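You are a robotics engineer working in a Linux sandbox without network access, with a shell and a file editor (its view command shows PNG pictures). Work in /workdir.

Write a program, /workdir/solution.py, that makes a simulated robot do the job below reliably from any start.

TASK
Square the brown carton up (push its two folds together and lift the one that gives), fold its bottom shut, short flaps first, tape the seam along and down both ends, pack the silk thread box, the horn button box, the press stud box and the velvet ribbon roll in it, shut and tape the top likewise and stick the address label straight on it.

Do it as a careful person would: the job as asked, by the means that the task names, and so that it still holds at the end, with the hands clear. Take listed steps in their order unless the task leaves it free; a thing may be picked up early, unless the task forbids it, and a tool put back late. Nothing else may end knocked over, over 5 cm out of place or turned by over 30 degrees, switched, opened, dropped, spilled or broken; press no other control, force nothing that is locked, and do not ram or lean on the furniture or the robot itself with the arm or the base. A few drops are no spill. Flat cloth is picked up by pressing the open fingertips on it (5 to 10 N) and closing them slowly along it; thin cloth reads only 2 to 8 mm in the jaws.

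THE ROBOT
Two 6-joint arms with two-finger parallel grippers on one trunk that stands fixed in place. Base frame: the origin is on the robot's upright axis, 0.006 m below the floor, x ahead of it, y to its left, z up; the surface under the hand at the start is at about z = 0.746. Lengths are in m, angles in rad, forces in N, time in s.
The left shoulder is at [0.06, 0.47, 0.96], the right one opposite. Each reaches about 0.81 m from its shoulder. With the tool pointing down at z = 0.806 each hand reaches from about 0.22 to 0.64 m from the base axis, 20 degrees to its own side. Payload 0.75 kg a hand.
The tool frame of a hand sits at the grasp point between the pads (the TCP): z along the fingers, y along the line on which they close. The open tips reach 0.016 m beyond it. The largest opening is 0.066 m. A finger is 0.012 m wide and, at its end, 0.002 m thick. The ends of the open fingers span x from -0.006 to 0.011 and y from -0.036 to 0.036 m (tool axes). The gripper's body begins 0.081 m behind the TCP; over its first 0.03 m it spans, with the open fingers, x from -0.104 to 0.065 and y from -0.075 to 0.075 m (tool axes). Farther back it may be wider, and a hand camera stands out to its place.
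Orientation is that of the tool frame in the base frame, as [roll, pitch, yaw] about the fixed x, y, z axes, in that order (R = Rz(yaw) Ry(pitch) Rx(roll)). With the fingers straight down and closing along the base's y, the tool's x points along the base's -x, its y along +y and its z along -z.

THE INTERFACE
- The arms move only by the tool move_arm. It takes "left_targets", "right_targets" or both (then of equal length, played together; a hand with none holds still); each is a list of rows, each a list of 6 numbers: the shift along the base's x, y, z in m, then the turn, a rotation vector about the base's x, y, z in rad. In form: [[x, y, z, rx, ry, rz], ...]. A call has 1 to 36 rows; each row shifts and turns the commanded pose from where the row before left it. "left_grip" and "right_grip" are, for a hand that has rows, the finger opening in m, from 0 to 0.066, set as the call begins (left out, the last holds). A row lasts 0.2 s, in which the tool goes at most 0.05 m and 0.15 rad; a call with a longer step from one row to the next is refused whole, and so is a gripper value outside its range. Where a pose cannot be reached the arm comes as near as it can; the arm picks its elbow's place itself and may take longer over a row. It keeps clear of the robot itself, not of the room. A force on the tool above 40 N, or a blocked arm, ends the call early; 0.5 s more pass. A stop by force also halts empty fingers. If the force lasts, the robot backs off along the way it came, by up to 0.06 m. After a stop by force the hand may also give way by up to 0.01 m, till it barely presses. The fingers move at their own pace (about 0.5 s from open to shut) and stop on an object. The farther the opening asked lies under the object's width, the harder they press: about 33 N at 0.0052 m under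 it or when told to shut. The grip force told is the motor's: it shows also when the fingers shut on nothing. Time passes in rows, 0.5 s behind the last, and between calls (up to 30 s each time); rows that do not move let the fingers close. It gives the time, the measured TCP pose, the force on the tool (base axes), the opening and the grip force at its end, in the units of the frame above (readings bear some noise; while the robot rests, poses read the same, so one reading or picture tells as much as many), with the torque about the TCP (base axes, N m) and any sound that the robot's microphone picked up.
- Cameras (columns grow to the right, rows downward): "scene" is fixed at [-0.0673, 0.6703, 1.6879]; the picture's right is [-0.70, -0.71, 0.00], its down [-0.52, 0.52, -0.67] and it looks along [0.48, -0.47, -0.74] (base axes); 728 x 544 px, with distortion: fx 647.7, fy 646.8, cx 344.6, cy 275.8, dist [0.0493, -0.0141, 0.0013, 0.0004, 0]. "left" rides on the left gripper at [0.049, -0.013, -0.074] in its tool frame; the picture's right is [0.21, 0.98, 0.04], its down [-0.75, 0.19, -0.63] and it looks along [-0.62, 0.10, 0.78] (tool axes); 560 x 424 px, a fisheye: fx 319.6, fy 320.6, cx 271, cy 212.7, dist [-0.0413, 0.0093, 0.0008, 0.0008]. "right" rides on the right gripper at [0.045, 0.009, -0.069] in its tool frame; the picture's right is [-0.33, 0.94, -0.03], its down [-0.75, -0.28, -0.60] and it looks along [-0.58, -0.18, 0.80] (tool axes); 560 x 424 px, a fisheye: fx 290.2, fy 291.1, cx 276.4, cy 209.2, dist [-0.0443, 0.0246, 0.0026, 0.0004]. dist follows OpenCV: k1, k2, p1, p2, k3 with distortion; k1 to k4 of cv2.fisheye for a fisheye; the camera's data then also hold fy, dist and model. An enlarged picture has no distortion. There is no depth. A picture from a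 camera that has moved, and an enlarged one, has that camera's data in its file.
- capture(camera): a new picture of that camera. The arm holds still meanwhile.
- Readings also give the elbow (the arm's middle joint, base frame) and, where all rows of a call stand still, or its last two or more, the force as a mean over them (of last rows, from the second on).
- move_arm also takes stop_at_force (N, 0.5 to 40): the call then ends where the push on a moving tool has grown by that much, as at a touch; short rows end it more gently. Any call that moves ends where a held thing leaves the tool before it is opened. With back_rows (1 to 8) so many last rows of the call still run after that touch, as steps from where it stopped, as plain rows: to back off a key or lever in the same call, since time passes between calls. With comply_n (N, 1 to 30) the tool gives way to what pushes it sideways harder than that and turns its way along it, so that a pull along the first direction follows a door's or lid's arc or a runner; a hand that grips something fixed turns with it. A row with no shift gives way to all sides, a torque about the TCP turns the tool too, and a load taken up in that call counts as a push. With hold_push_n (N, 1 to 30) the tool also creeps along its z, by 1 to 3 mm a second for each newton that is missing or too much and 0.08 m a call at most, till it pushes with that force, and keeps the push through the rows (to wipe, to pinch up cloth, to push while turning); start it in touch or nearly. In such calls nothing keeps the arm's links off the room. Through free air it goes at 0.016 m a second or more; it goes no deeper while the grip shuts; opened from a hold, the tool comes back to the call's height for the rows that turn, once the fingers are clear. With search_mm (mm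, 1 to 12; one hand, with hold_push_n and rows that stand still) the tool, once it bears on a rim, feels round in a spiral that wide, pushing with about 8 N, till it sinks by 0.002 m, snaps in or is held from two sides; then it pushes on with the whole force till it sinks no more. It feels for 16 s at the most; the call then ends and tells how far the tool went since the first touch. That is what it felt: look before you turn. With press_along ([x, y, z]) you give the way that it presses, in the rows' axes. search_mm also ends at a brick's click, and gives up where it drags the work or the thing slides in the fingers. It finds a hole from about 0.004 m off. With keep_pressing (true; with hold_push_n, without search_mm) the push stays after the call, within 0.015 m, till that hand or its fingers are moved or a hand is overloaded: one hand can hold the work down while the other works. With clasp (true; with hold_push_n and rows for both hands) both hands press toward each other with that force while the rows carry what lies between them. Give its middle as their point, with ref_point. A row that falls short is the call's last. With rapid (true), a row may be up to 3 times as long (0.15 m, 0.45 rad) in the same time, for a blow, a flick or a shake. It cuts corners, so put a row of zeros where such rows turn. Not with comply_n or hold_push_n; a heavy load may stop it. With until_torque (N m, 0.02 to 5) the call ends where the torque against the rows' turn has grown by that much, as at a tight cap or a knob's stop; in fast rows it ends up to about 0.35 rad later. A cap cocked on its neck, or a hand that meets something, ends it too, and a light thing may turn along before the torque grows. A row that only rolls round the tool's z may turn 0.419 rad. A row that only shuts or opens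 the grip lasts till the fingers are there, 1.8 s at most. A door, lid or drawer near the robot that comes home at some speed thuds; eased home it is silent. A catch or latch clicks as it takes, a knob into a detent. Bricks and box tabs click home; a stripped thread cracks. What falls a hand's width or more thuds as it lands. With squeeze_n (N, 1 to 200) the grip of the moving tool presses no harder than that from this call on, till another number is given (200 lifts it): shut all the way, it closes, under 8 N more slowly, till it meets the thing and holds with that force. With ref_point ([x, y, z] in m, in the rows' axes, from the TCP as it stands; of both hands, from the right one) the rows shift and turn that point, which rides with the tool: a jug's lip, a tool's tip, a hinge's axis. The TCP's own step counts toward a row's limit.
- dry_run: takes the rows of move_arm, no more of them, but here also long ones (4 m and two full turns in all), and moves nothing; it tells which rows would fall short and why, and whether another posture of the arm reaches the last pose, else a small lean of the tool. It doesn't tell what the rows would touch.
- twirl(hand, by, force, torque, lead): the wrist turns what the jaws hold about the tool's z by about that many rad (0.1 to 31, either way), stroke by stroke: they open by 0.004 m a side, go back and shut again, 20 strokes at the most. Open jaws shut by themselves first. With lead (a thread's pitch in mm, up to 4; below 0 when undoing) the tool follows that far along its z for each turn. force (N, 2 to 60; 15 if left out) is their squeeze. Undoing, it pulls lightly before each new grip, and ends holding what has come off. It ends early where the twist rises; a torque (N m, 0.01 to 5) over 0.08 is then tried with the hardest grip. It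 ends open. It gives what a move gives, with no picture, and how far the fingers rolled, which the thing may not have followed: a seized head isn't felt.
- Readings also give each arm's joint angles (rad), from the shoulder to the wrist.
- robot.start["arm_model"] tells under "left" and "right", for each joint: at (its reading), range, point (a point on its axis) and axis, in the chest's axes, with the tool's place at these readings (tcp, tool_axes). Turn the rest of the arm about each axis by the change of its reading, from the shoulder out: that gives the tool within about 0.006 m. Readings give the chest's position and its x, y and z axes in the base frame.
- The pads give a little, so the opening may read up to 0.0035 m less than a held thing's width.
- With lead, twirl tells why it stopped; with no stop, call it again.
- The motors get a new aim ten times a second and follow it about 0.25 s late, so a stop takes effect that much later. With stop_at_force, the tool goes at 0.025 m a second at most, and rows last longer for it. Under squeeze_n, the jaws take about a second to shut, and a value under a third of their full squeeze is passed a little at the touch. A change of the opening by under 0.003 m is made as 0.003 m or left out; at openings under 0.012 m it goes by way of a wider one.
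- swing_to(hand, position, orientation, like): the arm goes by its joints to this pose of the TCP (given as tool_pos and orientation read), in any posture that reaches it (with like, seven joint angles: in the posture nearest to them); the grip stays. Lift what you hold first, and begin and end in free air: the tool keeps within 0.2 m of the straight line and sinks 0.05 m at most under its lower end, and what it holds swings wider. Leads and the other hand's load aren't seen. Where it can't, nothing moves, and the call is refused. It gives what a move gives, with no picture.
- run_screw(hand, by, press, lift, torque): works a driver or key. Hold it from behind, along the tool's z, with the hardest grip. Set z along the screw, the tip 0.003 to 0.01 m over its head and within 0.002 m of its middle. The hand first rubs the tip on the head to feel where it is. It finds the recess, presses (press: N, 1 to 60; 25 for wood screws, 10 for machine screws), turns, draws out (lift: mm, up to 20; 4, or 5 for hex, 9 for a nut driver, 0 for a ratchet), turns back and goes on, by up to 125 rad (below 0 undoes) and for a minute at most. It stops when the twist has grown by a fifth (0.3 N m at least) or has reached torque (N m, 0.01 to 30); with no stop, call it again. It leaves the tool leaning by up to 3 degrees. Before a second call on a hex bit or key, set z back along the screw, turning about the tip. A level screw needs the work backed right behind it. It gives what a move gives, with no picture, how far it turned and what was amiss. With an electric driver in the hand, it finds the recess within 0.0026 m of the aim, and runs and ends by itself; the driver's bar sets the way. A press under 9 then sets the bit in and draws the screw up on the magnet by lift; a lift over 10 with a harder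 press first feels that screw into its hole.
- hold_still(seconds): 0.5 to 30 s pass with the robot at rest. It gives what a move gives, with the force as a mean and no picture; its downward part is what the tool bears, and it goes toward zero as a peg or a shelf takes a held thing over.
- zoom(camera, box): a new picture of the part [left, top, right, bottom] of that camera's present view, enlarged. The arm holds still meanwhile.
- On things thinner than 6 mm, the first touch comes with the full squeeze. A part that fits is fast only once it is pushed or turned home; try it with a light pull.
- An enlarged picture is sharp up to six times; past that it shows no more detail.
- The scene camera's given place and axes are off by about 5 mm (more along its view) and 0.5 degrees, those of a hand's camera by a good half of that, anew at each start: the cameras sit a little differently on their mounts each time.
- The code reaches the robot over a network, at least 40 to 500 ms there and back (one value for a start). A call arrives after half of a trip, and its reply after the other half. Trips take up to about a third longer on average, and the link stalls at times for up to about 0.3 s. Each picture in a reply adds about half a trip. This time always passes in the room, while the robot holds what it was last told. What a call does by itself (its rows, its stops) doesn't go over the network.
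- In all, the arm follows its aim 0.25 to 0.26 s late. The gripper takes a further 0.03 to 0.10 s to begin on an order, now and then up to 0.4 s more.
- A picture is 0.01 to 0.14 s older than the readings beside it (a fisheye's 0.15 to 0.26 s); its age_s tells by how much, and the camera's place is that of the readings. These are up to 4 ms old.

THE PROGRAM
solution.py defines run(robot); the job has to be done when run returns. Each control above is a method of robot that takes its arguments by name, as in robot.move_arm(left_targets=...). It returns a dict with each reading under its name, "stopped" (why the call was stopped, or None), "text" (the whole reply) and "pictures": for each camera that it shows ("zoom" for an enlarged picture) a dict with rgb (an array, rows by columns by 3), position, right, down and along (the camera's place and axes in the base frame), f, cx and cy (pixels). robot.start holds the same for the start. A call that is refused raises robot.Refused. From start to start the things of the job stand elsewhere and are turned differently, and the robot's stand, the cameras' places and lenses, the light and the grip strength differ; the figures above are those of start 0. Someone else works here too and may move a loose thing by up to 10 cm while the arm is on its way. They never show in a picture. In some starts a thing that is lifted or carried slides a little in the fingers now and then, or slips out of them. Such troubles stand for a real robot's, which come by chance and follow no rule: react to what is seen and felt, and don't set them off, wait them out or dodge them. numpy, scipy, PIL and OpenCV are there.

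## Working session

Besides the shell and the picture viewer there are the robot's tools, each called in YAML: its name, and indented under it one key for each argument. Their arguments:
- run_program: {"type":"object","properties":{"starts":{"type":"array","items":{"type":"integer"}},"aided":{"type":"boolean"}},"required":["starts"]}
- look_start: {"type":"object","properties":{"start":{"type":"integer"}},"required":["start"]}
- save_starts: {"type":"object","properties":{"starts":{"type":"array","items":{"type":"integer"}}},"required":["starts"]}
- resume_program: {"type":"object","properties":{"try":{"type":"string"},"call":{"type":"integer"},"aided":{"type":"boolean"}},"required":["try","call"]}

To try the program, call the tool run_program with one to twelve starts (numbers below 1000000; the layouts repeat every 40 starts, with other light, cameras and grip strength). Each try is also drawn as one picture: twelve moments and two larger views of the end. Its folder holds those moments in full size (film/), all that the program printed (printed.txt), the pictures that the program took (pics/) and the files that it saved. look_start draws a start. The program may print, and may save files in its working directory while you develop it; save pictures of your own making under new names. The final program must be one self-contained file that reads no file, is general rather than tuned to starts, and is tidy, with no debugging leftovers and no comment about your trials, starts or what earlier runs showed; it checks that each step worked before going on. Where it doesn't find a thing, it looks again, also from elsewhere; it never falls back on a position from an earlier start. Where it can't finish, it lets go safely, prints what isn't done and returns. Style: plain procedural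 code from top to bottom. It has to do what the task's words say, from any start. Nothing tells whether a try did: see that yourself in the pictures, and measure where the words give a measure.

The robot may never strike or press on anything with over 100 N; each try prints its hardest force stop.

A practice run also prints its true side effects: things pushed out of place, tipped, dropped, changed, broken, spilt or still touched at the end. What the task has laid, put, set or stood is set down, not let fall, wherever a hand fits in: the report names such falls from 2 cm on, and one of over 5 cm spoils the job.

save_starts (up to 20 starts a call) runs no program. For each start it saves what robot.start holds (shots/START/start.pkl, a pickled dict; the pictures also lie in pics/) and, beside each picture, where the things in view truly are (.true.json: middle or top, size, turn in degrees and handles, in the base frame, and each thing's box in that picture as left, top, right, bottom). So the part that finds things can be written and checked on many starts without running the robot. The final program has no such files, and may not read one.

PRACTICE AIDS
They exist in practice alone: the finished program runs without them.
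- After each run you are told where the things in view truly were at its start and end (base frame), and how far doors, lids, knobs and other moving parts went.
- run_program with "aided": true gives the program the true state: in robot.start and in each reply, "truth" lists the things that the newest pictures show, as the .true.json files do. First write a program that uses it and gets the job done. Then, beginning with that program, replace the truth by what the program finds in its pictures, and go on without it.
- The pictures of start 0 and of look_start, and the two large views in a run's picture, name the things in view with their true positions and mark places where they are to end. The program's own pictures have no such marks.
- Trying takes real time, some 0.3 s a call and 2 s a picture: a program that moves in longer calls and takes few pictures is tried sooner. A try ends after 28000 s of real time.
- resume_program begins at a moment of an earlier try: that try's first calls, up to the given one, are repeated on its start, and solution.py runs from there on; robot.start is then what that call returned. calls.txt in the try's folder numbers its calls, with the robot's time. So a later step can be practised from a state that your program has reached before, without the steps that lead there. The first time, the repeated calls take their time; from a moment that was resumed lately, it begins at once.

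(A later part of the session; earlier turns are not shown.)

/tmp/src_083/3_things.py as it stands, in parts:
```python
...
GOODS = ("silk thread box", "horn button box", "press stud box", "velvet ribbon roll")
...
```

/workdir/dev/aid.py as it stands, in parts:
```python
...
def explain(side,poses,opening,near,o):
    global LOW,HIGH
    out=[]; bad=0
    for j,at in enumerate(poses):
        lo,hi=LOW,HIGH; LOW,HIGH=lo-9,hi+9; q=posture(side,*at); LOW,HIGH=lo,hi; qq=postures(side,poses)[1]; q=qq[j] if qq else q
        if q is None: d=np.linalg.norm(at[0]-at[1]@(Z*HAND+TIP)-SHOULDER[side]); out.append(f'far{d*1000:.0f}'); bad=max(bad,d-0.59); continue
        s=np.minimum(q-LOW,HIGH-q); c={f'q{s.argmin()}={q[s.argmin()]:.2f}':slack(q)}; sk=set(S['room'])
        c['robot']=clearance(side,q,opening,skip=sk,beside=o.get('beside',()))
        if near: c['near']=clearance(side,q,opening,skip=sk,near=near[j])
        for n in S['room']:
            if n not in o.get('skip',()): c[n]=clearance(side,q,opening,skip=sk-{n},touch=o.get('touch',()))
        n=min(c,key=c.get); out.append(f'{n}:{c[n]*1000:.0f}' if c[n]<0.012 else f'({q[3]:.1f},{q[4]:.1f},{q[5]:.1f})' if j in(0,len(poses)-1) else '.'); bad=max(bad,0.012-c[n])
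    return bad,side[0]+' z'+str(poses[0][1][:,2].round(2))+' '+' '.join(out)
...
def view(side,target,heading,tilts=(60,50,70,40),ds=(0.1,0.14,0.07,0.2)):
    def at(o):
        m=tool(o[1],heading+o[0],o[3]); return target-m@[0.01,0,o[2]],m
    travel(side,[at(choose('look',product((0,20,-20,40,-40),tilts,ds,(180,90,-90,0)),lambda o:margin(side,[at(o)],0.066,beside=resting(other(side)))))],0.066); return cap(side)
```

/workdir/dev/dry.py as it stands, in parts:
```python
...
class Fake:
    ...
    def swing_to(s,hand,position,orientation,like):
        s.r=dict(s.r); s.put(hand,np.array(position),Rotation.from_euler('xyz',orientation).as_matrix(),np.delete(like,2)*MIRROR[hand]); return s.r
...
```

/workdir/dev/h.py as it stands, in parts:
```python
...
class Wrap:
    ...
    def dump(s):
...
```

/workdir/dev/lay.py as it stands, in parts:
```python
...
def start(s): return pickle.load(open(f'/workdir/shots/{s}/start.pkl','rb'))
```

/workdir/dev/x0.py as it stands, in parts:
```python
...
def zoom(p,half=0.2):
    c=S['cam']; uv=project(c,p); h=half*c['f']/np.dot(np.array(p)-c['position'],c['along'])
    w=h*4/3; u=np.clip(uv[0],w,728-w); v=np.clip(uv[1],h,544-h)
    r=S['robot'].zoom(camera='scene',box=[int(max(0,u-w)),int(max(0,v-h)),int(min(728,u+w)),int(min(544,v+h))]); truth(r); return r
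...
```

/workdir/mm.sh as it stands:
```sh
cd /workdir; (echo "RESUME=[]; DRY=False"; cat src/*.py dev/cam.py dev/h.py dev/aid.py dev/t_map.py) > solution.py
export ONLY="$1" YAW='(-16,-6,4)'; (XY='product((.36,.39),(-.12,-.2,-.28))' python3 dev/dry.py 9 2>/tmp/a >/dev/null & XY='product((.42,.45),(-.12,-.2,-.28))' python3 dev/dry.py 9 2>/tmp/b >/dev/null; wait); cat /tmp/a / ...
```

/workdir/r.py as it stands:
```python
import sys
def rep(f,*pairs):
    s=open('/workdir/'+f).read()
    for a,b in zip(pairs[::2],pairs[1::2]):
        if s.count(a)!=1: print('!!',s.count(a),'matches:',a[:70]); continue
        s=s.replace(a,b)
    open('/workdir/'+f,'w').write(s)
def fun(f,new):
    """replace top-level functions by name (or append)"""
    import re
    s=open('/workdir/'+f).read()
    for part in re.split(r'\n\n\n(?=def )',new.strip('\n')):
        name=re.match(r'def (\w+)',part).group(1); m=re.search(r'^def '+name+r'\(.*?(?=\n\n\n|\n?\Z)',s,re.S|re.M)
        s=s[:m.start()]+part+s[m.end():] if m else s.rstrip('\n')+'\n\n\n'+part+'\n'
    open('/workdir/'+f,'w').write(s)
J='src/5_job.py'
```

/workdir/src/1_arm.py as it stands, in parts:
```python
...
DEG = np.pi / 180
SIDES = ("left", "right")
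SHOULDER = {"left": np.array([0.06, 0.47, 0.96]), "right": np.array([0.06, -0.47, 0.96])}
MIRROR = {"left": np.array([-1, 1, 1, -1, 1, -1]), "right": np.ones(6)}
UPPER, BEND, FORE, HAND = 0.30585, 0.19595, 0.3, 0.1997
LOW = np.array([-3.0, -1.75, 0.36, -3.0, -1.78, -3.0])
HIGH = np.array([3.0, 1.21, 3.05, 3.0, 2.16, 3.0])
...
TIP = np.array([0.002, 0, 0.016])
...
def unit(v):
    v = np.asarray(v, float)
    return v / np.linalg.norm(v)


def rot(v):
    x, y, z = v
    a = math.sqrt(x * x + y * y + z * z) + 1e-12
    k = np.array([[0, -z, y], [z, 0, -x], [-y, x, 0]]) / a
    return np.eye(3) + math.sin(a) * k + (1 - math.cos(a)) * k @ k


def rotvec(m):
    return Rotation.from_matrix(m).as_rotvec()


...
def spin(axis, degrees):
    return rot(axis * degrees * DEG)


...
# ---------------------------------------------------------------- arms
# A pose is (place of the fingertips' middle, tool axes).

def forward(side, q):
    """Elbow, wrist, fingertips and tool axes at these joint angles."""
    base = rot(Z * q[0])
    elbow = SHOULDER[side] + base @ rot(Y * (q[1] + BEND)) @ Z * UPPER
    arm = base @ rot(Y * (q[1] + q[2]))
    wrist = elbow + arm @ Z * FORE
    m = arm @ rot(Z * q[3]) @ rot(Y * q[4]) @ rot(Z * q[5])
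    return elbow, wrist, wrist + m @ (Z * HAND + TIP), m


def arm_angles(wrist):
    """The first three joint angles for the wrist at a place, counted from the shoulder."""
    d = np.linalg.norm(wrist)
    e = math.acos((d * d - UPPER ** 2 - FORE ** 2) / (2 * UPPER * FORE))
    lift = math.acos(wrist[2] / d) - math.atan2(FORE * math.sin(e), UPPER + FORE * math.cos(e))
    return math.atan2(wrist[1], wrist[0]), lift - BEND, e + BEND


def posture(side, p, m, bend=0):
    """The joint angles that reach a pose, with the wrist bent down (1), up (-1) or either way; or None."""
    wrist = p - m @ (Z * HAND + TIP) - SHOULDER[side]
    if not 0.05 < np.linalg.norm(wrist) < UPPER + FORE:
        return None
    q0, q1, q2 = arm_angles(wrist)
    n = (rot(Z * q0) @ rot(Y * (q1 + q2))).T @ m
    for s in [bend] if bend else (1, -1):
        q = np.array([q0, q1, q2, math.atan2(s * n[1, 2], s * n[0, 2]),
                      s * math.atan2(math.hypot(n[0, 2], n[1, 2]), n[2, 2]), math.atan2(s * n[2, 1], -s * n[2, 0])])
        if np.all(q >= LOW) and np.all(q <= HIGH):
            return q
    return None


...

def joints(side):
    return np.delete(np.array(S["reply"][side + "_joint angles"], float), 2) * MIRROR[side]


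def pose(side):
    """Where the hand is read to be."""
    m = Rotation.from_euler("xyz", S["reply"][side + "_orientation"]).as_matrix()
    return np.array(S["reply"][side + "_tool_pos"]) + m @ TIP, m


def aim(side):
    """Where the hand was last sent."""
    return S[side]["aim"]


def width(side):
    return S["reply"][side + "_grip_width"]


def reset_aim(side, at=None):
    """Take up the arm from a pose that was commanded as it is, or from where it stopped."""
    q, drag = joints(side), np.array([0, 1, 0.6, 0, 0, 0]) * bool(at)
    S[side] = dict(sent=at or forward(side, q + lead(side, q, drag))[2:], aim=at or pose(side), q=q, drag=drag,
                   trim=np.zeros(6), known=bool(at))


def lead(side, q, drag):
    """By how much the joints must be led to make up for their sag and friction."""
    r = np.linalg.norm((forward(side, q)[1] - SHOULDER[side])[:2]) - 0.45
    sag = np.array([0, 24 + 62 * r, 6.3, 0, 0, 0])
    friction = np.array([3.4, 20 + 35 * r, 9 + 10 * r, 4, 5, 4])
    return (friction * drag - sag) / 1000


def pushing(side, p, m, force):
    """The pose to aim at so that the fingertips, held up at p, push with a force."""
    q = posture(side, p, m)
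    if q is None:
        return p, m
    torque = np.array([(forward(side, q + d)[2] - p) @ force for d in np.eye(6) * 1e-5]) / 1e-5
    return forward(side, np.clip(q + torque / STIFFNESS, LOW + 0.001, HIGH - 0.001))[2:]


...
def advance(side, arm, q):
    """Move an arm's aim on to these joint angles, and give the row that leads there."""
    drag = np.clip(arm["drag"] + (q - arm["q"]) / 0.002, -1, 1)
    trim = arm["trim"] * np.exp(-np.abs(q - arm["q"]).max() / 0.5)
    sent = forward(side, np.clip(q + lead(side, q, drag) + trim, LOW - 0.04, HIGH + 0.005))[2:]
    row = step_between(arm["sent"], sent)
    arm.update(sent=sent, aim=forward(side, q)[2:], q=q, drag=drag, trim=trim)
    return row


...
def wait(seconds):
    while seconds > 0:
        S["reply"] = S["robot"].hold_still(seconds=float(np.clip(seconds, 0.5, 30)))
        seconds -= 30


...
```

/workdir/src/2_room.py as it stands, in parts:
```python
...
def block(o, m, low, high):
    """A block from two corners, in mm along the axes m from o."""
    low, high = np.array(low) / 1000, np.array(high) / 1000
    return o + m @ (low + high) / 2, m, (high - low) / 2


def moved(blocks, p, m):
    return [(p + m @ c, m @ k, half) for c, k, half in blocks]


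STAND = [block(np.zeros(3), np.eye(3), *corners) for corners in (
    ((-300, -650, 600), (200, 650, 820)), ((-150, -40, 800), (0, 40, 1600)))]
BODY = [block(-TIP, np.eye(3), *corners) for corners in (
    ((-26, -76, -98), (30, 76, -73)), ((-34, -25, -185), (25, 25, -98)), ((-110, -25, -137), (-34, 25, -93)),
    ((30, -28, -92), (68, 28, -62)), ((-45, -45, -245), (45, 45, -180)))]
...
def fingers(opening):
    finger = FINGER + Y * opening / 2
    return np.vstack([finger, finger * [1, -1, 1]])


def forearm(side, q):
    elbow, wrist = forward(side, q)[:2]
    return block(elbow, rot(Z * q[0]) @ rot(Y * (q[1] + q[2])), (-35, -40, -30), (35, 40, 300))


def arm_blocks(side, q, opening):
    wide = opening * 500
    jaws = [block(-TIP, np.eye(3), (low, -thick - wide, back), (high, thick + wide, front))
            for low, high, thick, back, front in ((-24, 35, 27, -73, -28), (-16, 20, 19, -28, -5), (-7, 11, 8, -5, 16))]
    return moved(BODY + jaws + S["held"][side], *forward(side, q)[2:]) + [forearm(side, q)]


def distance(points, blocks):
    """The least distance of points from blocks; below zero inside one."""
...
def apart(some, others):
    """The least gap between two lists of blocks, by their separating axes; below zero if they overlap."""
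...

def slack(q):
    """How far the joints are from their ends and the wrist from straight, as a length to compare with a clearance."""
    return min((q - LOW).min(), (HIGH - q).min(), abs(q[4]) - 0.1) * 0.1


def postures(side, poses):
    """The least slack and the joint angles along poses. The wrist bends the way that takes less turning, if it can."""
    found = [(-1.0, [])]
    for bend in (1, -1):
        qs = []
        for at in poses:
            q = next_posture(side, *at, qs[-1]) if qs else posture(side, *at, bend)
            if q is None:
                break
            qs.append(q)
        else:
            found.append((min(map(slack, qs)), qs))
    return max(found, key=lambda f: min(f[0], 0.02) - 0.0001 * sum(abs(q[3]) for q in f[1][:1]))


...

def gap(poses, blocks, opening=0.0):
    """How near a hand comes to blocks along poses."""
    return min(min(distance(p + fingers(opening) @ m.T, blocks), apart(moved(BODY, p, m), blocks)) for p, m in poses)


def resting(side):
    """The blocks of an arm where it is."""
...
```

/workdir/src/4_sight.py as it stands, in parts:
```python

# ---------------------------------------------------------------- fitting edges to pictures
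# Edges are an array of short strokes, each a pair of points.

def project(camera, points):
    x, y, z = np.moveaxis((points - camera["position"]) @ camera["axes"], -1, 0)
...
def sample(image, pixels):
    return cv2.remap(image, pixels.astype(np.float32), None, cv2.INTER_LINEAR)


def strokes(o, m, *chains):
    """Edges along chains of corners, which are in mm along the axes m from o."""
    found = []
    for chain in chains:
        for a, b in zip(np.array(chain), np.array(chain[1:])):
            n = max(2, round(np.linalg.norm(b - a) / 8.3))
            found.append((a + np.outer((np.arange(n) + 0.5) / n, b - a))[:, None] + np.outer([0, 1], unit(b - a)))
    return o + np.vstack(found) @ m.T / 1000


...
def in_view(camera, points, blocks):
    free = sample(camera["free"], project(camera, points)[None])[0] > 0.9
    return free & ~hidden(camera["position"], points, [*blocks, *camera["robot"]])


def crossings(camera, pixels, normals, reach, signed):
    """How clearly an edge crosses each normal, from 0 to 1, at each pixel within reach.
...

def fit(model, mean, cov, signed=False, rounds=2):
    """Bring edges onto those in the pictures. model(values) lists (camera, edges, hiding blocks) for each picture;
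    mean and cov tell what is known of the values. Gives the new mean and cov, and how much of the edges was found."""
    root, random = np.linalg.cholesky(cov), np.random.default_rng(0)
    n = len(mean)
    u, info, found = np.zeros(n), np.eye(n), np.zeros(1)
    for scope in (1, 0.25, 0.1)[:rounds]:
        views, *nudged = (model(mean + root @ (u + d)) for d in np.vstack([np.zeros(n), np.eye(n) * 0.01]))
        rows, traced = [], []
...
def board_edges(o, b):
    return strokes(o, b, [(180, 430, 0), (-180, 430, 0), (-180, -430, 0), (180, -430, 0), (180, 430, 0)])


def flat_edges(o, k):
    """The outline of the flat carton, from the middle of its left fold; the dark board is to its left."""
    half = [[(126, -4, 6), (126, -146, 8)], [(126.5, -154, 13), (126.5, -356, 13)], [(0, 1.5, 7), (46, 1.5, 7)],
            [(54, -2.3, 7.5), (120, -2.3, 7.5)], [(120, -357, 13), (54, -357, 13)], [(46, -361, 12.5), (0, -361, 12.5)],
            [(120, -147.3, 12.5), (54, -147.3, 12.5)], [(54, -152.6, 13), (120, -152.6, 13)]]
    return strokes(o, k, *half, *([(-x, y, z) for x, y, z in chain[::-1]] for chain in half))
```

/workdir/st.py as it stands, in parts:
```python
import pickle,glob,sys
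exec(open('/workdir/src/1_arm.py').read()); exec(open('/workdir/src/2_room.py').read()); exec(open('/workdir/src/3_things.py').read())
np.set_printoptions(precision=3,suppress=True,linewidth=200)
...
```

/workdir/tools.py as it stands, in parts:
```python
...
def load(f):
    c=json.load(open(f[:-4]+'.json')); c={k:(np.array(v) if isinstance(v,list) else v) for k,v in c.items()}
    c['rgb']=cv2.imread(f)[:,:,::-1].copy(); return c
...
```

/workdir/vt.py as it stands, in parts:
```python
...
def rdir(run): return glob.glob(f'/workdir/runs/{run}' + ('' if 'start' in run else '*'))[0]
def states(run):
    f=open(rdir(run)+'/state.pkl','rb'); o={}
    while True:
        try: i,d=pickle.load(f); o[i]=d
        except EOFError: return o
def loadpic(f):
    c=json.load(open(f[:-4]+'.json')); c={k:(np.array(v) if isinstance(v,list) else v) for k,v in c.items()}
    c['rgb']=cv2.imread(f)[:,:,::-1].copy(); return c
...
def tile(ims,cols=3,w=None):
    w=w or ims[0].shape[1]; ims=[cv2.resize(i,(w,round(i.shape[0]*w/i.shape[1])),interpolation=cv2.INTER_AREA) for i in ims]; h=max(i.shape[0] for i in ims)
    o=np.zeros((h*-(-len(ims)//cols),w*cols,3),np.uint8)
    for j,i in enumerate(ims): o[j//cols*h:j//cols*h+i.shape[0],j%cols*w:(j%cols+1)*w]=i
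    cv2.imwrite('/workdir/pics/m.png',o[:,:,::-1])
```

View /workdir/pics/m.png

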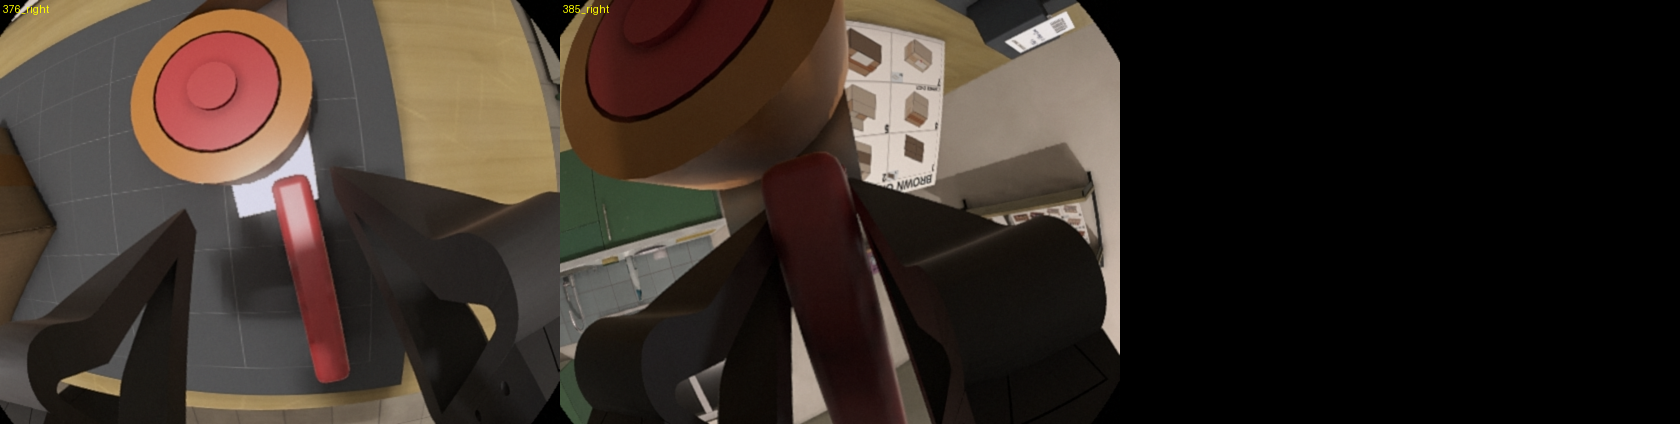

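```bash
cd /workdir && cp -r src /tmp/src_v1 && python3 - <<'EOF'
from r import *
A='src/1_arm.py'
rep(A,'''S = {}
''','''BASE = {side: (SHOULDER[side], np.eye(3)) for side in SIDES}
ZERO = {side: np.zeros(6) for side in SIDES}
S = {}
''','''# A pose is (place of the fingertips' middle, tool axes).
''','''# A pose is (place of the fingertips' middle, tool axes). BASE and ZERO hold where each arm truly stands
# and what its joint readings lack, as far as the cameras have shown.
''','''def forward(side, q):
    """Elbow, wrist, fingertips and tool axes at these joint angles."""
    base = rot(Z * q[0])
    elbow = SHOULDER[side] + base''','''def chain(q, shoulder, axes):
    """Elbow, wrist, fingertips and tool axes at these joint angles."""
    base = axes @ rot(Z * q[0])
    elbow = shoulder + base''','''def arm_angles(wrist):''','''def forward(side, q):
    return chain(q, *BASE[side])


def as_read(side, q):
    """The pose that the robot takes the hand to have at these joint angles."""
    return chain(q - ZERO[side], SHOULDER[side], np.eye(3))[2:]


def arm_angles(wrist):''','''    wrist = p - m @ (Z * HAND + TIP) - SHOULDER[side]
''','''    shoulder, axes = BASE[side]
    wrist = (p - m @ (Z * HAND + TIP) - shoulder) @ axes
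''','n = (rot(Z * q0)','n = (axes @ rot(Z * q0)','''    sent = forward(side, np.clip(q + lead(side, q, drag) + trim, LOW - 0.04, HIGH + 0.005))[2:]''','''    sent = as_read(side, np.clip(q + lead(side, q, drag) + trim, LOW - 0.04 + ZERO[side], HIGH + 0.005 + ZERO[side]))''',
'if np.all(q >= LOW) and np.all(q <= HIGH):','if within_range(side, q) > 0:','def posture(side','''def within_range(side, q):
    return min((q - ZERO[side] - LOW).min(), (HIGH + ZERO[side] - q).min())


def posture(side''','LOW + 0.001, HIGH - 0.001','LOW + ZERO[side] + 0.001, HIGH + ZERO[side] - 0.001')
fun(A,'''
def joints(side):
    return np.delete(np.array(S["reply"][side + "_joint angles"], float), 2) * MIRROR[side] + ZERO[side]


def pose(side):
    return forward(side, joints(side))[2:]


def reset_aim(side):
    """Take up the arm from where it stopped."""
    q, drag = joints(side), np.zeros(6)
    S[side] = dict(sent=as_read(side, q + lead(side, q, drag)), aim=pose(side), q=q, drag=drag, trim=np.zeros(6), known=False)


def take_up(side):
    """Make the commanded pose of a free hand known again."""
    at, (p, m) = pose(side), as_read(side, joints(side))
    S["reply"] = S["robot"].swing_to(hand=side, position=(p - m @ TIP).tolist(),
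                                     orientation=Rotation.from_matrix(m).as_euler("xyz").tolist(),
                                     like=list(S["reply"][side + "_joint angles"]))
    reset_aim(side)
    if not S["reply"]["stopped"]:
        S[side].update(sent=(p, m), aim=at, drag=np.array([0, 1, 0.6, 0, 0, 0]), known=True)
''')
R='src/2_room.py'
rep(R,'def slack(q):','def slack(side, q):','min((q - LOW).min(), (HIGH - q).min(), abs(q[4]) - 0.1)','min(within_range(side, q), abs(q[4]) - 0.1)','min(map(slack, qs))','min(slack(side, q) for q in qs)',
'''def gap(poses, blocks, opening=0.0):
    """How near a hand comes to blocks along poses."""
    return min(min(distance(p + fingers(opening) @ m.T, blocks), apart(moved(BODY, p, m), blocks)) for p, m in poses)


''','','''    elbow, wrist = forward(side, q)[:2]
    return block(elbow, rot''','''    return block(forward(side, q)[0], rot''','def arm_blocks(','''def upper_arm(side, q):
    return block(SHOULDER[side], rot(Z * q[0]) @ rot(Y * q[1]), (-45, -55, -100), (90, 55, 340))


def arm_blocks(''')
rep('dev/aid.py',':slack(q)}',':slack(side,q)}')
rep('src/4_sight.py','''# ---------------------------------------------------------------- fitting edges to pictures
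# Edges are an array of short strokes, each a pair of points.

''','''# ---------------------------------------------------------------- cameras
# S["errors"] has, for each camera, its shift and turn on its mount; for a hand's camera there follow
# its arm's joint offsets and the shift and turn of that arm's base.

PART = {"left": slice(0, 18), "right": slice(18, 36), "scene": slice(36, 42)}
ARM_SPREAD = np.array([3, 3, 3, 4, 4, 4, 15, 7, 7, 35, 30, 30, 3, 2, 2, 5, 6, 1]) / 1000
ERROR_SPREAD = np.r_[ARM_SPREAD, ARM_SPREAD, [0.007] * 3, [0.009] * 3]


def note_errors(errors):
    S["errors"] = errors
    for side in SIDES:
        e = errors[PART[side]]
        ZERO[side], BASE[side] = e[6:12], (SHOULDER[side] + e[12:15], rot(e[15:]))


def placed(camera, errors):
    """A camera with the place and axes that follow from these errors."""
    name, (p, m), (o, b) = camera["name"], camera["mount"], (np.zeros(3), np.eye(3))
    e = errors[PART[name]]
    if name in SIDES:
        o, b = chain(camera["joints"] + e[6:12], SHOULDER[name] + e[12:15], rot(e[15:]))[2:]
    return dict(camera, position=o + b @ (p + e[:3]), axes=b @ rot(e[3:6]) @ m)


def prepared(name, picture):
    """A picture with its camera's true place, its slopes of brightness, and what the robot hides in it."""
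    p, m = np.array(picture["position"]), np.column_stack([picture[axis] for axis in ("right", "down", "along")])
    camera = dict(picture, name=name, mount=(p, m), robot=STAND + [upper_arm(side, joints(side)) for side in SIDES])
    free = np.ones(picture["rgb"].shape[:2], np.float32)
    for side in SIDES:
        if side != name:
            camera["robot"] += arm_blocks(side, joints(side), width(side))
            continue
        o, b = as_read(side, joints(side))
        camera.update(mount=((p - o) @ b, b.T @ m), joints=joints(side) - ZERO[side])
        for finger in np.split(fingers(width(side)), 2):
            cv2.fillConvexPoly(free, cv2.convexHull(project(dict(camera, axes=m), o + finger @ b.T).astype(np.int32)), 0)
    camera["free"] = cv2.erode(free, np.ones((13, 13)), borderValue=0)
    camera["shade"] = np.log(cv2.GaussianBlur(np.float32(picture["rgb"]), (0, 0), 1.0) + 15)
    camera["slopes"] = [cv2.Sobel(camera["shade"], -1, *order) / 8 * camera["free"][..., None] for order in ((1, 0), (0, 1))]
    return placed(camera, S["errors"])


def look(*names, at=None, span=0.2):
    """New pictures of these cameras, and an enlarged one of the scene round a point if it is in view."""
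    wait(0.5)
    cameras = [prepared(name, S["robot"].capture(camera=name)["pictures"][name]) for name in names]
    if at is not None:
        scene = S["scene"]
        size, middle = np.array(scene["free"].shape[::-1]), project(scene, at)
        half = size / size[1] * min(size[1] / 2, span * scene["f"] / np.linalg.norm(at - scene["position"]))
        if np.all(middle > 0) and np.all(middle < size):
            middle = np.clip(middle, half, size - half)
            box = np.r_[middle - half, middle + half].astype(int).tolist()
            cameras.append(prepared("scene", S["robot"].zoom(camera="scene", box=box)["pictures"]["zoom"]))
    return cameras


''','def strokes(','''# ---------------------------------------------------------------- fitting edges to pictures
# Edges are an array of short strokes, each a pair of points.

def strokes(''')
s=open('src/4_sight.py').read()
s+='''

def standing(v):
    """A place and level axes from x, y, z and a turn."""
    return np.array(v[:3]), rot(Z * v[3])


def best_fit(model, seeds, cov, signed=False):
    """The best fit from several first guesses."""
    fits = sorted((fit(model, seed, cov, signed, 1) for seed in seeds), key=lambda f: -(f[2] - 0.2).sum())
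    return max((fit(model, f[0], cov, signed) for f in fits[:3]), key=lambda f: (f[2] - 0.2).sum())


def table_model(cameras, flat):
    """The board, and the flat carton if asked, as the cameras see them. The values are the errors,
    the board's place and turn, and the carton's x, y and turn."""
    def model(v):
        edges = [board_edges(*standing(v[42:46]))] + [flat_edges(*standing(v[[46, 47, 44, 48]]))] * flat
        return [(placed(camera, v), np.vstack(edges), []) for camera in cameras]
    return model


def find_board(cameras):
    """First values for the table's model, with their covariance."""
    cov = np.diag(np.r_[ERROR_SPREAD, 0.025, 0.025, 0.01, 0.05, 0.02, 0.02, 0.08] ** 2)
    seeds = (np.r_[S["errors"], x, y, 0.752, turn, 0, 0, 0] for x, y, turn in
             product((0.37, 0.43, 0.49, 0.55), np.arange(-0.5, 0.06, 0.06), np.arange(-0.3, 0.31, 0.12)))
    v, cov, found = best_fit(table_model(cameras, False), seeds, cov, True)
    print(found.mean(), len(found))
    o, b = standing(v[42:46])
    seeds = (np.r_[v[:46], (o + b @ [x, 0.18 + y, 0])[:2], v[45] + turn] for x, y, turn in
             product(np.arange(-0.1, 0.11, 0.05), np.arange(-0.1, 0.11, 0.05), (-0.2, 0, 0.2)))
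    return best_fit(table_model(cameras, True), seeds, cov, True)
'''
s=s.replace('rounds=2','rounds=3')
open('src/4_sight.py','w').write(s)
EOF
cat >> vt.py <<'EOF'
def shot(s):
    r=pickle.load(open(f'/workdir/shots/{s}/start.pkl','rb')); T={}
    for f in glob.glob(f'/workdir/shots/{s}/pics/*.true.json'):
        t=json.load(open(f)); T.update({x['name']:x for x in (t if isinstance(t,list) else t['things'])})
    S.update(reply=r,T=T,held={h:[] for h in SIDES}); note_errors(np.zeros(42))
    return [prepared(n,p) for n,p in r['pictures'].items()]
def tb():
    b=S['T']['black project board']; return np.r_[np.array(b['centre'])+Z*0.006,(b['yaw']+90)*DEG]
EOF
cat > /tmp/a.py <<'EOF'
exec(open('/workdir/vt.py').read())
for s in map(int,sys.argv[1:]):
    cams=shot(s); t=time.time(); v,C,f=find_board(cams); o,b=standing(v[42:46])
    print(s,((v[42:46]-tb())*1000).round(),'flat',((np.r_[v[46:48],o[2]]-o)@b*1000).round()[:2],round((v[48]-v[45])/DEG,1),f.mean().round(2),len(f),round(time.time()-t),flush=True)
    pickle.dump((v,C),open(f'/tmp/b{s}.pkl','wb'))
EOF
export OMP_NUM_THREADS=1 OPENBLAS_NUM_THREADS=1; (python3 /tmp/a.py 0 1 2 3 4 > /tmp/o1 & python3 /tmp/a.py 5 6 7 8 9 > /tmp/o2; wait; cat /tmp/o1 /tmp/o2 | paste - - | cut -c1-4,18-)
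```

```text
0.50-0.   5.   1. -13.] flat [ 74. 196.] 3.7 0.54 674 41
0.67[ -2. -43.  -1.  -8.] flat [  5. 227.] 0.1 0.68 704 43
0.65[ 3. -7.  0.  6.] flat [  4. 183.] 0.1 0.71 688 42
0.68[-7. -2. -2. -3.] flat [  5. 179.] 0.1 0.7 906 51
0.64[ 4. -5.  2.  3.] flat [  4. 181.] 0.1 0.71 757 46
0.64 1. -4.  4.  3.] flat [  4. 181.] 0.1 0.7 759 44
0.71  3.  -5.  -2. -12.] flat [  4. 182.] 0.1 0.71 858 48
0.57 0. -5.  1.  5.] flat [  4. 182.] 0.1 0.64 754 46
0.69-10.  -1.  -8.  -4.] flat [ -6. 179.] 6.6 0.68 695 42
0.654. 10. -4.  4.] flat [  7. 178.] -0.3 0.69 718 41
```

```bash
cd /workdir && python3 - <<'EOF'
from r import *
V='src/4_sight.py'
fun(V,'''
def fit(model, mean, cov, signed=False, rounds=3):
    """Bring edges onto those in the pictures. model(values) lists (camera, edges, hiding blocks) for each picture;
    mean and cov tell what is known of the values. Gives the new mean and cov, and how clearly each stroke was found."""
    root, random, n = np.linalg.cholesky(cov), np.random.default_rng(0), len(mean)
    u, info, found = np.zeros(n), np.eye(n), np.zeros(1)
    for scope, thin in ((1, 3), (0.3, 1), (0.1, 1))[:rounds]:
        views, *nudged = (model(mean + root @ (u + d)) for d in np.vstack([np.zeros(n), np.eye(n) * 0.01]))
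        rows, traced = [], []
        for i, (camera, edges, blocks) in enumerate(views):
            seen = np.flatnonzero(in_view(camera, edges[::thin, 0], blocks)) * thin
            if len(seen):
                pixels, ahead = project(camera, edges[seen]).swapaxes(0, 1)
                normals = (ahead - pixels)[:, ::-1] * [-1, 1] / np.linalg.norm(ahead - pixels, axis=1, keepdims=True)
                rows.append(np.column_stack([((project(v[i][0], v[i][1][seen, 0]) - pixels) * normals).sum(1) * 100 for v in nudged]))
                traced.append((camera, pixels, normals))
        if not rows:
            break
        slope = np.vstack(rows)
        reach = int(min(90, 8 + 2.5 * scope * np.percentile(np.linalg.norm(slope, axis=1), 90)))
        clear = np.vstack([crossings(*t, reach, signed) for t in traced])
        peaks = np.argsort(-clear)[:, :8]
        clear, peaks = np.take_along_axis(clear, peaks, 1), peaks - reach
        steps, each = np.arange(-reach, reach + 1)[:, None], np.arange(len(slope))
        tries = random.normal(0, scope, (2000, n)) * np.linspace(0, 1.6, 2000)[:, None] ** 0.5

        def look_up(table):
            return table[each, np.clip(np.rint(tries @ slope.T), -reach, reach).astype(int) + reach]

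        for blur, keep in ((reach / 10 + 1.5, 40), (reach / 25 + 1.5, 16), (1.2, 8)):
            near = clear[:, None] * np.exp(-0.5 * np.float32((peaks[:, None] - steps) / blur) ** 2)
            pull, weight = np.take_along_axis(peaks, near.argmax(2), 1), near.max(2)
            weight[:, [0, -1]] = 0
            for _ in range(4):
                tries = tries[np.argsort(((tries + u) ** 2).sum(1) - 2 * look_up(weight).sum(1))[:keep]]
                weighted = look_up(weight)[:, None] * slope.T / (2 * blur) ** 2
                infos = weighted @ slope + np.eye(n)
                tries = np.linalg.solve(infos, weighted @ look_up(pull)[..., None] - u[:, None])[..., 0]
        u, info, found = u + tries[0], infos[0], look_up(weight)[0]
    return mean + root @ u, root @ np.linalg.inv(info) @ root.T, found


def strokes(*chains):
    """Edges along chains of corners, which are given in mm."""
    found = []
    for corners in map(np.array, chains):
        for a, b in zip(corners, corners[1:]):
            n = max(1, round(np.linalg.norm(b - a) / 7))
            found.append((a + np.outer((np.arange(n) + 0.5) / n, b - a))[:, None] + np.outer([0, 1], unit(b - a)))
    return np.vstack(found) / 1000


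def board_edges(): pass


def flat_edges(): pass
''')
rep(V,'''def board_edges(): pass


def flat_edges(): pass
''','''def oblong(x, y, z, middle=(0, 0)):
    return [(middle[0] + i * x, middle[1] + j * y, z) for i, j in ((1, 1), (-1, 1), (-1, -1), (1, -1), (1, 1))]


def circle(radius, z, middle=(0, 0)):
    return [(middle[0] + radius * math.cos(a), middle[1] + radius * math.sin(a), z) for a in np.linspace(0, 2 * np.pi, 37)]


def put(edges, o, m):
    return o + edges @ m.T


# These two have the dark board to their left. The flat carton is counted from the middle of its left fold.
BOARD_EDGES = strokes(oblong(180, 430, 0))
FLAT_EDGES = strokes([(126, -4, 6), (126, -146, 8)], [(126.5, -154, 13), (126.5, -356, 13)], [(0, 1.5, 7), (46, 1.5, 7)],
                     [(54, -2.3, 7.5), (120, -2.3, 7.5)], [(120, -357, 13), (54, -357, 13)], [(46, -361, 12.5), (0, -361, 12.5)],
                     [(120, -147.3, 12.5), (54, -147.3, 12.5)], [(54, -152.6, 13), (120, -152.6, 13)])
FLAT_EDGES = np.vstack([FLAT_EDGES, FLAT_EDGES[:, ::-1] * [-1, 1, 1]])
''','board_edges(*standing(v[42:46]))','put(BOARD_EDGES, *standing(v[42:46]))','flat_edges(*standing','put(FLAT_EDGES, *standing')
EOF
cat >> vt.py <<'EOF'
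def tour(run):
    st=states(run); pics=[l.split() for l in open(rdir(run)+'/printed.txt') if l.startswith('PIC')]
    files=[f for f in sorted(glob.glob(rdir(run)+'/pics/*.png')) if '000_' not in f and 'scene' not in f][-len(pics):]
    def get(j):
        d=st[int(pics[j][1])]; S.update(reply=d['reply'],T=d['T']); return prepared(pics[j][2],loadpic(files[j]))
    return get
def ortho(c,o,m,xr,yr,z,res=0.5):
    y,x=np.mgrid[yr[1]:yr[0]:-res,xr[0]:xr[1]:res]; im=sample((255*(c['rgb']/255.)**.7).astype(np.uint8),project(c,o+np.stack([x,y,x*0+z],-1)@m.T/1000))
    for gx in range(-(-xr[0]//20)*20,xr[1],20):
        u=int((gx-xr[0])/res); cv2.putText(im,str(gx),(u-10,10),0,0.35,(255,255,0),1)
        for gy in range(-(-yr[0]//20)*20,yr[1],20):
            v=int((yr[1]-gy)/res); cv2.drawMarker(im,(u,v),(0,255,255),cv2.MARKER_CROSS,4); cv2.putText(im,str(gy),(1,v+3),0,0.35,(255,255,0),1)
    return im
EOF
cat > /tmp/b.py <<'EOF'
exec(open('/workdir/vt.py').read())
from scipy.linalg import block_diag
def upd(v,C,cam):
    def model(w):
        u=w[:49].copy(); u[PART[cam['name']]][:6]+=w[49:]; return table_model([cam],True)(u)
    v,C,f=fit(model,np.r_[v,np.zeros(6)],block_diag(C,np.diag([.0007]*3+[.002]*3)**2),True); return v[:49],C[:49,:49],f
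for s in (3,9,12):
    cams=shot(s); t=time.time(); v0,C0,f=find_board(cams); print(s,time.time()-t,((v0[42:46]-tb())*1000).round(1)); get=tour(f'086_start{s}'); v,C=v0,C0; Q=[]
    for j in range(88): c=get(j); v,C,f=upd(v,C,c); Q.append((c['name'],c['joints']))
    print('all',((v[42:46]-tb())*1000).round(1)); pickle.dump((v,C),open(f'/tmp/cal{s}.pkl','wb'))
    def tips(v):
        note_errors(v[:42]); o,b=standing(v[42:46]); P=[forward(h,q+ZERO[h])[2:] for h,q in Q]; return np.array([(p-o)@b for p,m in P]),[b.T@m for p,m in P]
    P,M=tips(v); rnd=np.random.default_rng(0)
    for n in (0,4,4,8,8,12):
        w,C=v0,C0
        for j in np.r_[rnd.choice(44,n,False),44+rnd.choice(44,n,False)]: w,C,f=upd(w,C,get(j))
        p,m=tips(w); e=(p-P)*1000; a=np.degrees([np.linalg.norm(rotvec(x@y.T)) for x,y in zip(m,M)]); print(n,np.sqrt((e[:44]**2).mean(0)).round(1),np.sqrt((e[44:]**2).mean(0)).round(1),a.max().round(2))
EOF
export OMP_NUM_THREADS=1 OPENBLAS_NUM_THREADS=1; python3 /tmp/b.py
```

```text
0.67863497222972 719
3 16.05696678161621 [-8.6 -1.2 -1.8 -3.5]
all [-5.5 -0.2 -1.8  2.2]
0 [3.9 1.8 0.2] [1.2 0.7 4.2] 0.8
4 [0.3 0.8 0.5] [0.6 0.6 1.3] 0.35
4 [0.9 1.6 0.8] [0.8 1.3 1.1] 0.21
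8 [0.5 0.3 0.3] [0.3 0.1 0.2] 0.29
8 [1.  0.6 0.3] [0.8 0.3 0.4] 0.26
12 [0.3 0.4 0.2] [0.7 0.1 0.7] 0.25
0.6483280201582712 453
9 13.202325105667114 [-0.   6.3 -3.6  1.3]
all [-4.5  3.4 -1.   4.5]
0 [4.7 2.1 1.5] [4.1 4.  5.4] 1.51
4 [0.7 1.5 0.9] [0.1 1.2 1.5] 0.42
4 [1.2 2.3 1.8] [0.2 1.5 1.5] 0.42
8 [0.8 0.3 1. ] [1.  0.2 0.5] 0.18
8 [0.2 1.7 0.4] [0.1 1.4 0.2] 0.25
12 [0.3 0.2 0.1] [0.1 0.2 0.3] 0.21
0.6589360947827583 552
12 15.333373546600342 [  1.1  13.   -9.2 -13.8]
all [-3.6  0.2 -1.9 -9.6]
0 [ 3.8 11.5  2.9] [ 3.7  3.8 12.5] 2.56
4 [0.6 2.9 1. ] [1.6 1.3 2.1] 0.46
4 [1.2 2.9 2.8] [1.4 0.6 2.1] 0.36
8 [0.3 1.2 0.7] [0.7 0.5 0.6] 0.18
8 [0.3 3.  1.2] [0.5 1.9 0.8] 0.28
12 [0.3 2.2 0.5] [1.1 1.9 1.5] 0.25
```

```bash
cd /workdir && cat > /tmp/b.py <<'EOF'
exec(open('/workdir/vt.py').read())
shot(9); v,C=pickle.load(open('/tmp/cal9.pkl','rb')); note_errors(v[:42]); get=tour('086_start9'); o,b=standing(v[42:46]); d=v[42:45]-tb()[:3]
cs=[get(j) for j in range(88)]
for c in cs: del c['slopes'],c['shade']
def best(p,r=0.05):
    P=p+np.array([[1,1,0],[-1,1,0],[1,-1,0],[-1,-1,0],[0,0,0]])*r
    return max(cs,key=lambda c:in_view(c,P,[]).sum()+unit(c['position']-p)[2]*2-np.linalg.norm(c['position']-p)*3)
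T=S['T']; ims=[]
g=np.r_[T['red tape gun']['centre'][:2]+d[:2],o[2]]; k=b@spin(Z,10)
a=[ortho(best(g,.09),g,k,(-170,170),(-80,80),z) for z in (54,44)]
f=ortho(best(o+b@[.08,.3,.075]),o,b,(0,180),(220,380),75)
for n in GOODS:
    t=T[n]; p=np.r_[t['centre'][:2]+d[:2],o[2]]; ims.append(ortho(best(p),p,spin(Z,t['yaw']),(-50,50),(-40,40),t['size'][2]*1000,0.25))
top=np.hstack(a+[f]); bot=np.hstack(ims); bot=np.pad(bot,((0,0),(0,top.shape[1]-bot.shape[1]),(0,0))); tile([np.vstack([top,bot])],1)
EOF
python3 /tmp/b.py
```

```text
(no output)
```

View /workdir/pics/m.png

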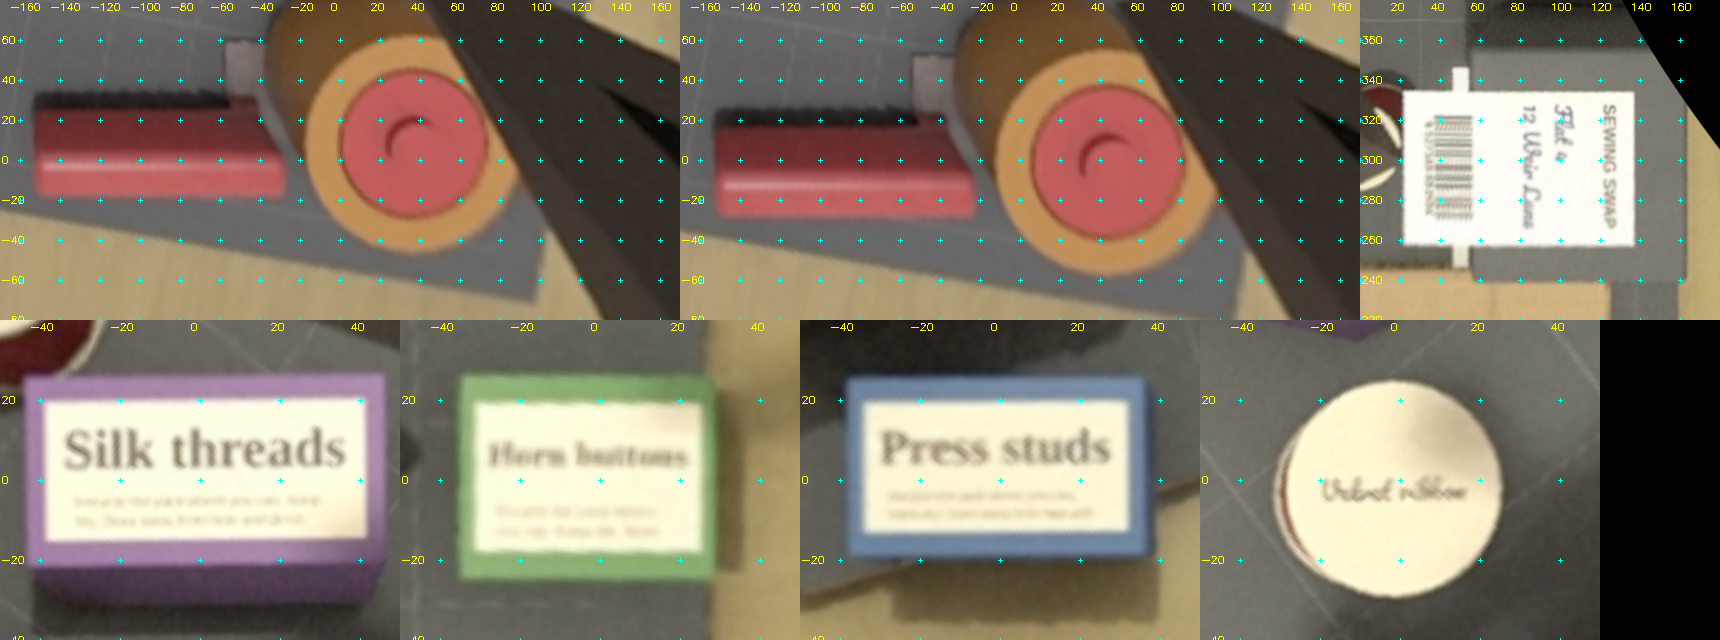

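```bash
cd /workdir && cat > /tmp/b.py <<'EOF'
exec(open('/workdir/vt.py').read())
def chroma(c,P,B=[]):
    s=in_view(c,P,B)
    if s.sum()<4: return np.array([np.nan]*2)
    h=sample(c['shade'],project(c,P[s])[None])[0]; return np.median(h[:,[0,2]]-h[:,1:2],0)
for s in (3,9,12):
    sc=[c for c in shot(s) if c['name']=='scene']; v,C=pickle.load(open(f'/tmp/cal{s}.pkl','rb')); note_errors(v[:42]); get=tour(f'086_start{s}'); o,b=standing(v[42:46]); d=(v[42:45]-tb()[:3])*[1,0,1]
    cs=[get(j) for j in range(0,88,3)]+[placed(sc[0],v)]; T=S['T']
    g=np.r_[T['red tape gun']['centre'][:2]+d[:2],o[2]]; k=b@spin(Z,10)
    things={'board':(put(strokes(oblong(160,220,0))[:,0],o,b),[]),'card':(put(strokes(oblong(90,120,12))[:,0],o,b),[]),'red':(put(strokes(circle(25,54,(36,8)))[:,0],g,k),[]),'tape':(put(strokes(circle(46,54,(36,8)))[:,0],g,k),[])}
    for n in GOODS:
        t=T[n]; p=t['centre']+d; h=np.array(t['size'])*500; K=spin(Z,t['yaw'])
        things[n[:4]]=(put(strokes(circle(h[0]-2,0) if 'roll' in n else oblong(h[0]-3,h[1]-3,h[2]))[:,0],p,K),[(p,K@spin(Z,a),h*[.75,.75,1]/1000) for a in(0,30,60)])
    print(s,*things)
    for name in PART:
        r=np.array([[chroma(c,*x) for x in things.values()] for c in cs if c['name']==name]); m=np.nanmedian(r,0); m[1:]-=m[0]; print(' ',name[0],(m*100).round().tolist(),np.nanstd(r[:,0],0))
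    def model(w):
        e=put(strokes(circle(w[0],w[1],w[2:4]),circle(w[4],w[5],w[2:4]))if 1 else 0,g,k)
        e=np.vstack([put(strokes(circle(30,0))*[w[0]/30,w[0]/30,0]+w[[2,3,1]]/1000,g,k),put(strokes(circle(30,0))*w[4]/30+w[[2,3,5]]/1000,g,k),put(strokes(oblong(65,11,0))*[w[6]/65,w[7]/11,0]+w[8:11]/1000,g,k)])
        return [(c,e,[]) for c in cs if np.linalg.norm(c['position']-g)<0.5]
    w,_,f=fit(model,np.array([54,54,36,8,37,54,65,11,-87,-17,42.]),np.eye(11)*9); print('  gun',w,f.mean())
EOF
python3 /tmp/b.py 2>&1 | grep -v -i warn | sed 's/\.0\b//g; s/,//g'
```

```text
  r=np.array([[chroma(c*x) for x in things.values()] for c in cs if c['name']==name]); m=np.nanmedian(r0); m[1:]-=m[0]; print(' 'name[0](m*100).round().tolist()np.nanstd(r[:0]0))
3 board card red tape silk horn pres velv
  l [[3 -5] [20 -46] [78 -29] [39 -52] [23 31] [-27 -36] [-13 28] [79 -18]] [0. 0.]
  r [[-2 -8] [20 -38] [107 4] [45 -69] [16 23] [-9 -22] [-3 9] [97 -4]] [0. 0.]
  s [[4 -0] [19 -40] [97 -14] [42 -66] [22 27] [-21 -27] [-8 21] [85 -14]] [0. 0.]
  gun [ 54.3   54.32  36.28   8.83  37.82  54.43  64.82  10.89 -86.78 -17.77  42.94] 0.8608878715759025
9 board card red tape silk horn pres velv
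  l [[0 -11] [20 -30] [80 -11] [33 -43] [29 37] [-26 -42] [-17 27] [12 -10]] [0. 0.]
  r [[1 0] [19 -28] [88 -1] [37 -52] [17 21] [-10 -26] [1 1] [92 11]] [0. 0.]
  s [[0 -1] [21 -42] [82 -18] [38 -75] [nan nan] [nan nan] [0 -1] [nan nan]] [0. 0.]
  gun [ 54.19  54.27  37.2   12.19  37.76  54.45  65.69  10.81 -86.44 -15.16  42.89] 0.8323364211732721
12 board card red tape silk horn pres velv
  l [[4 -3] [21 -35] [72 -35] [30 -55] [19 26] [-25 -32] [-7 21] [64 -19]] [0.   0.01]
  r [[-3 -5] [22 -31] [87 -16] [36 -61] [13 15] [1 -17] [-7 16] [100 -7]] [0. 0.]
  s [[10 -1] [24 -33] [nan nan] [nan nan] [27 34] [-18 -25] [-14 30] [62 -9]] [0. 0.]
  gun [ 54.12  54.2   33.59  10.32  37.88  54.27  64.04  11.41 -87.99 -17.53  41.57] 0.7758359227771107
```

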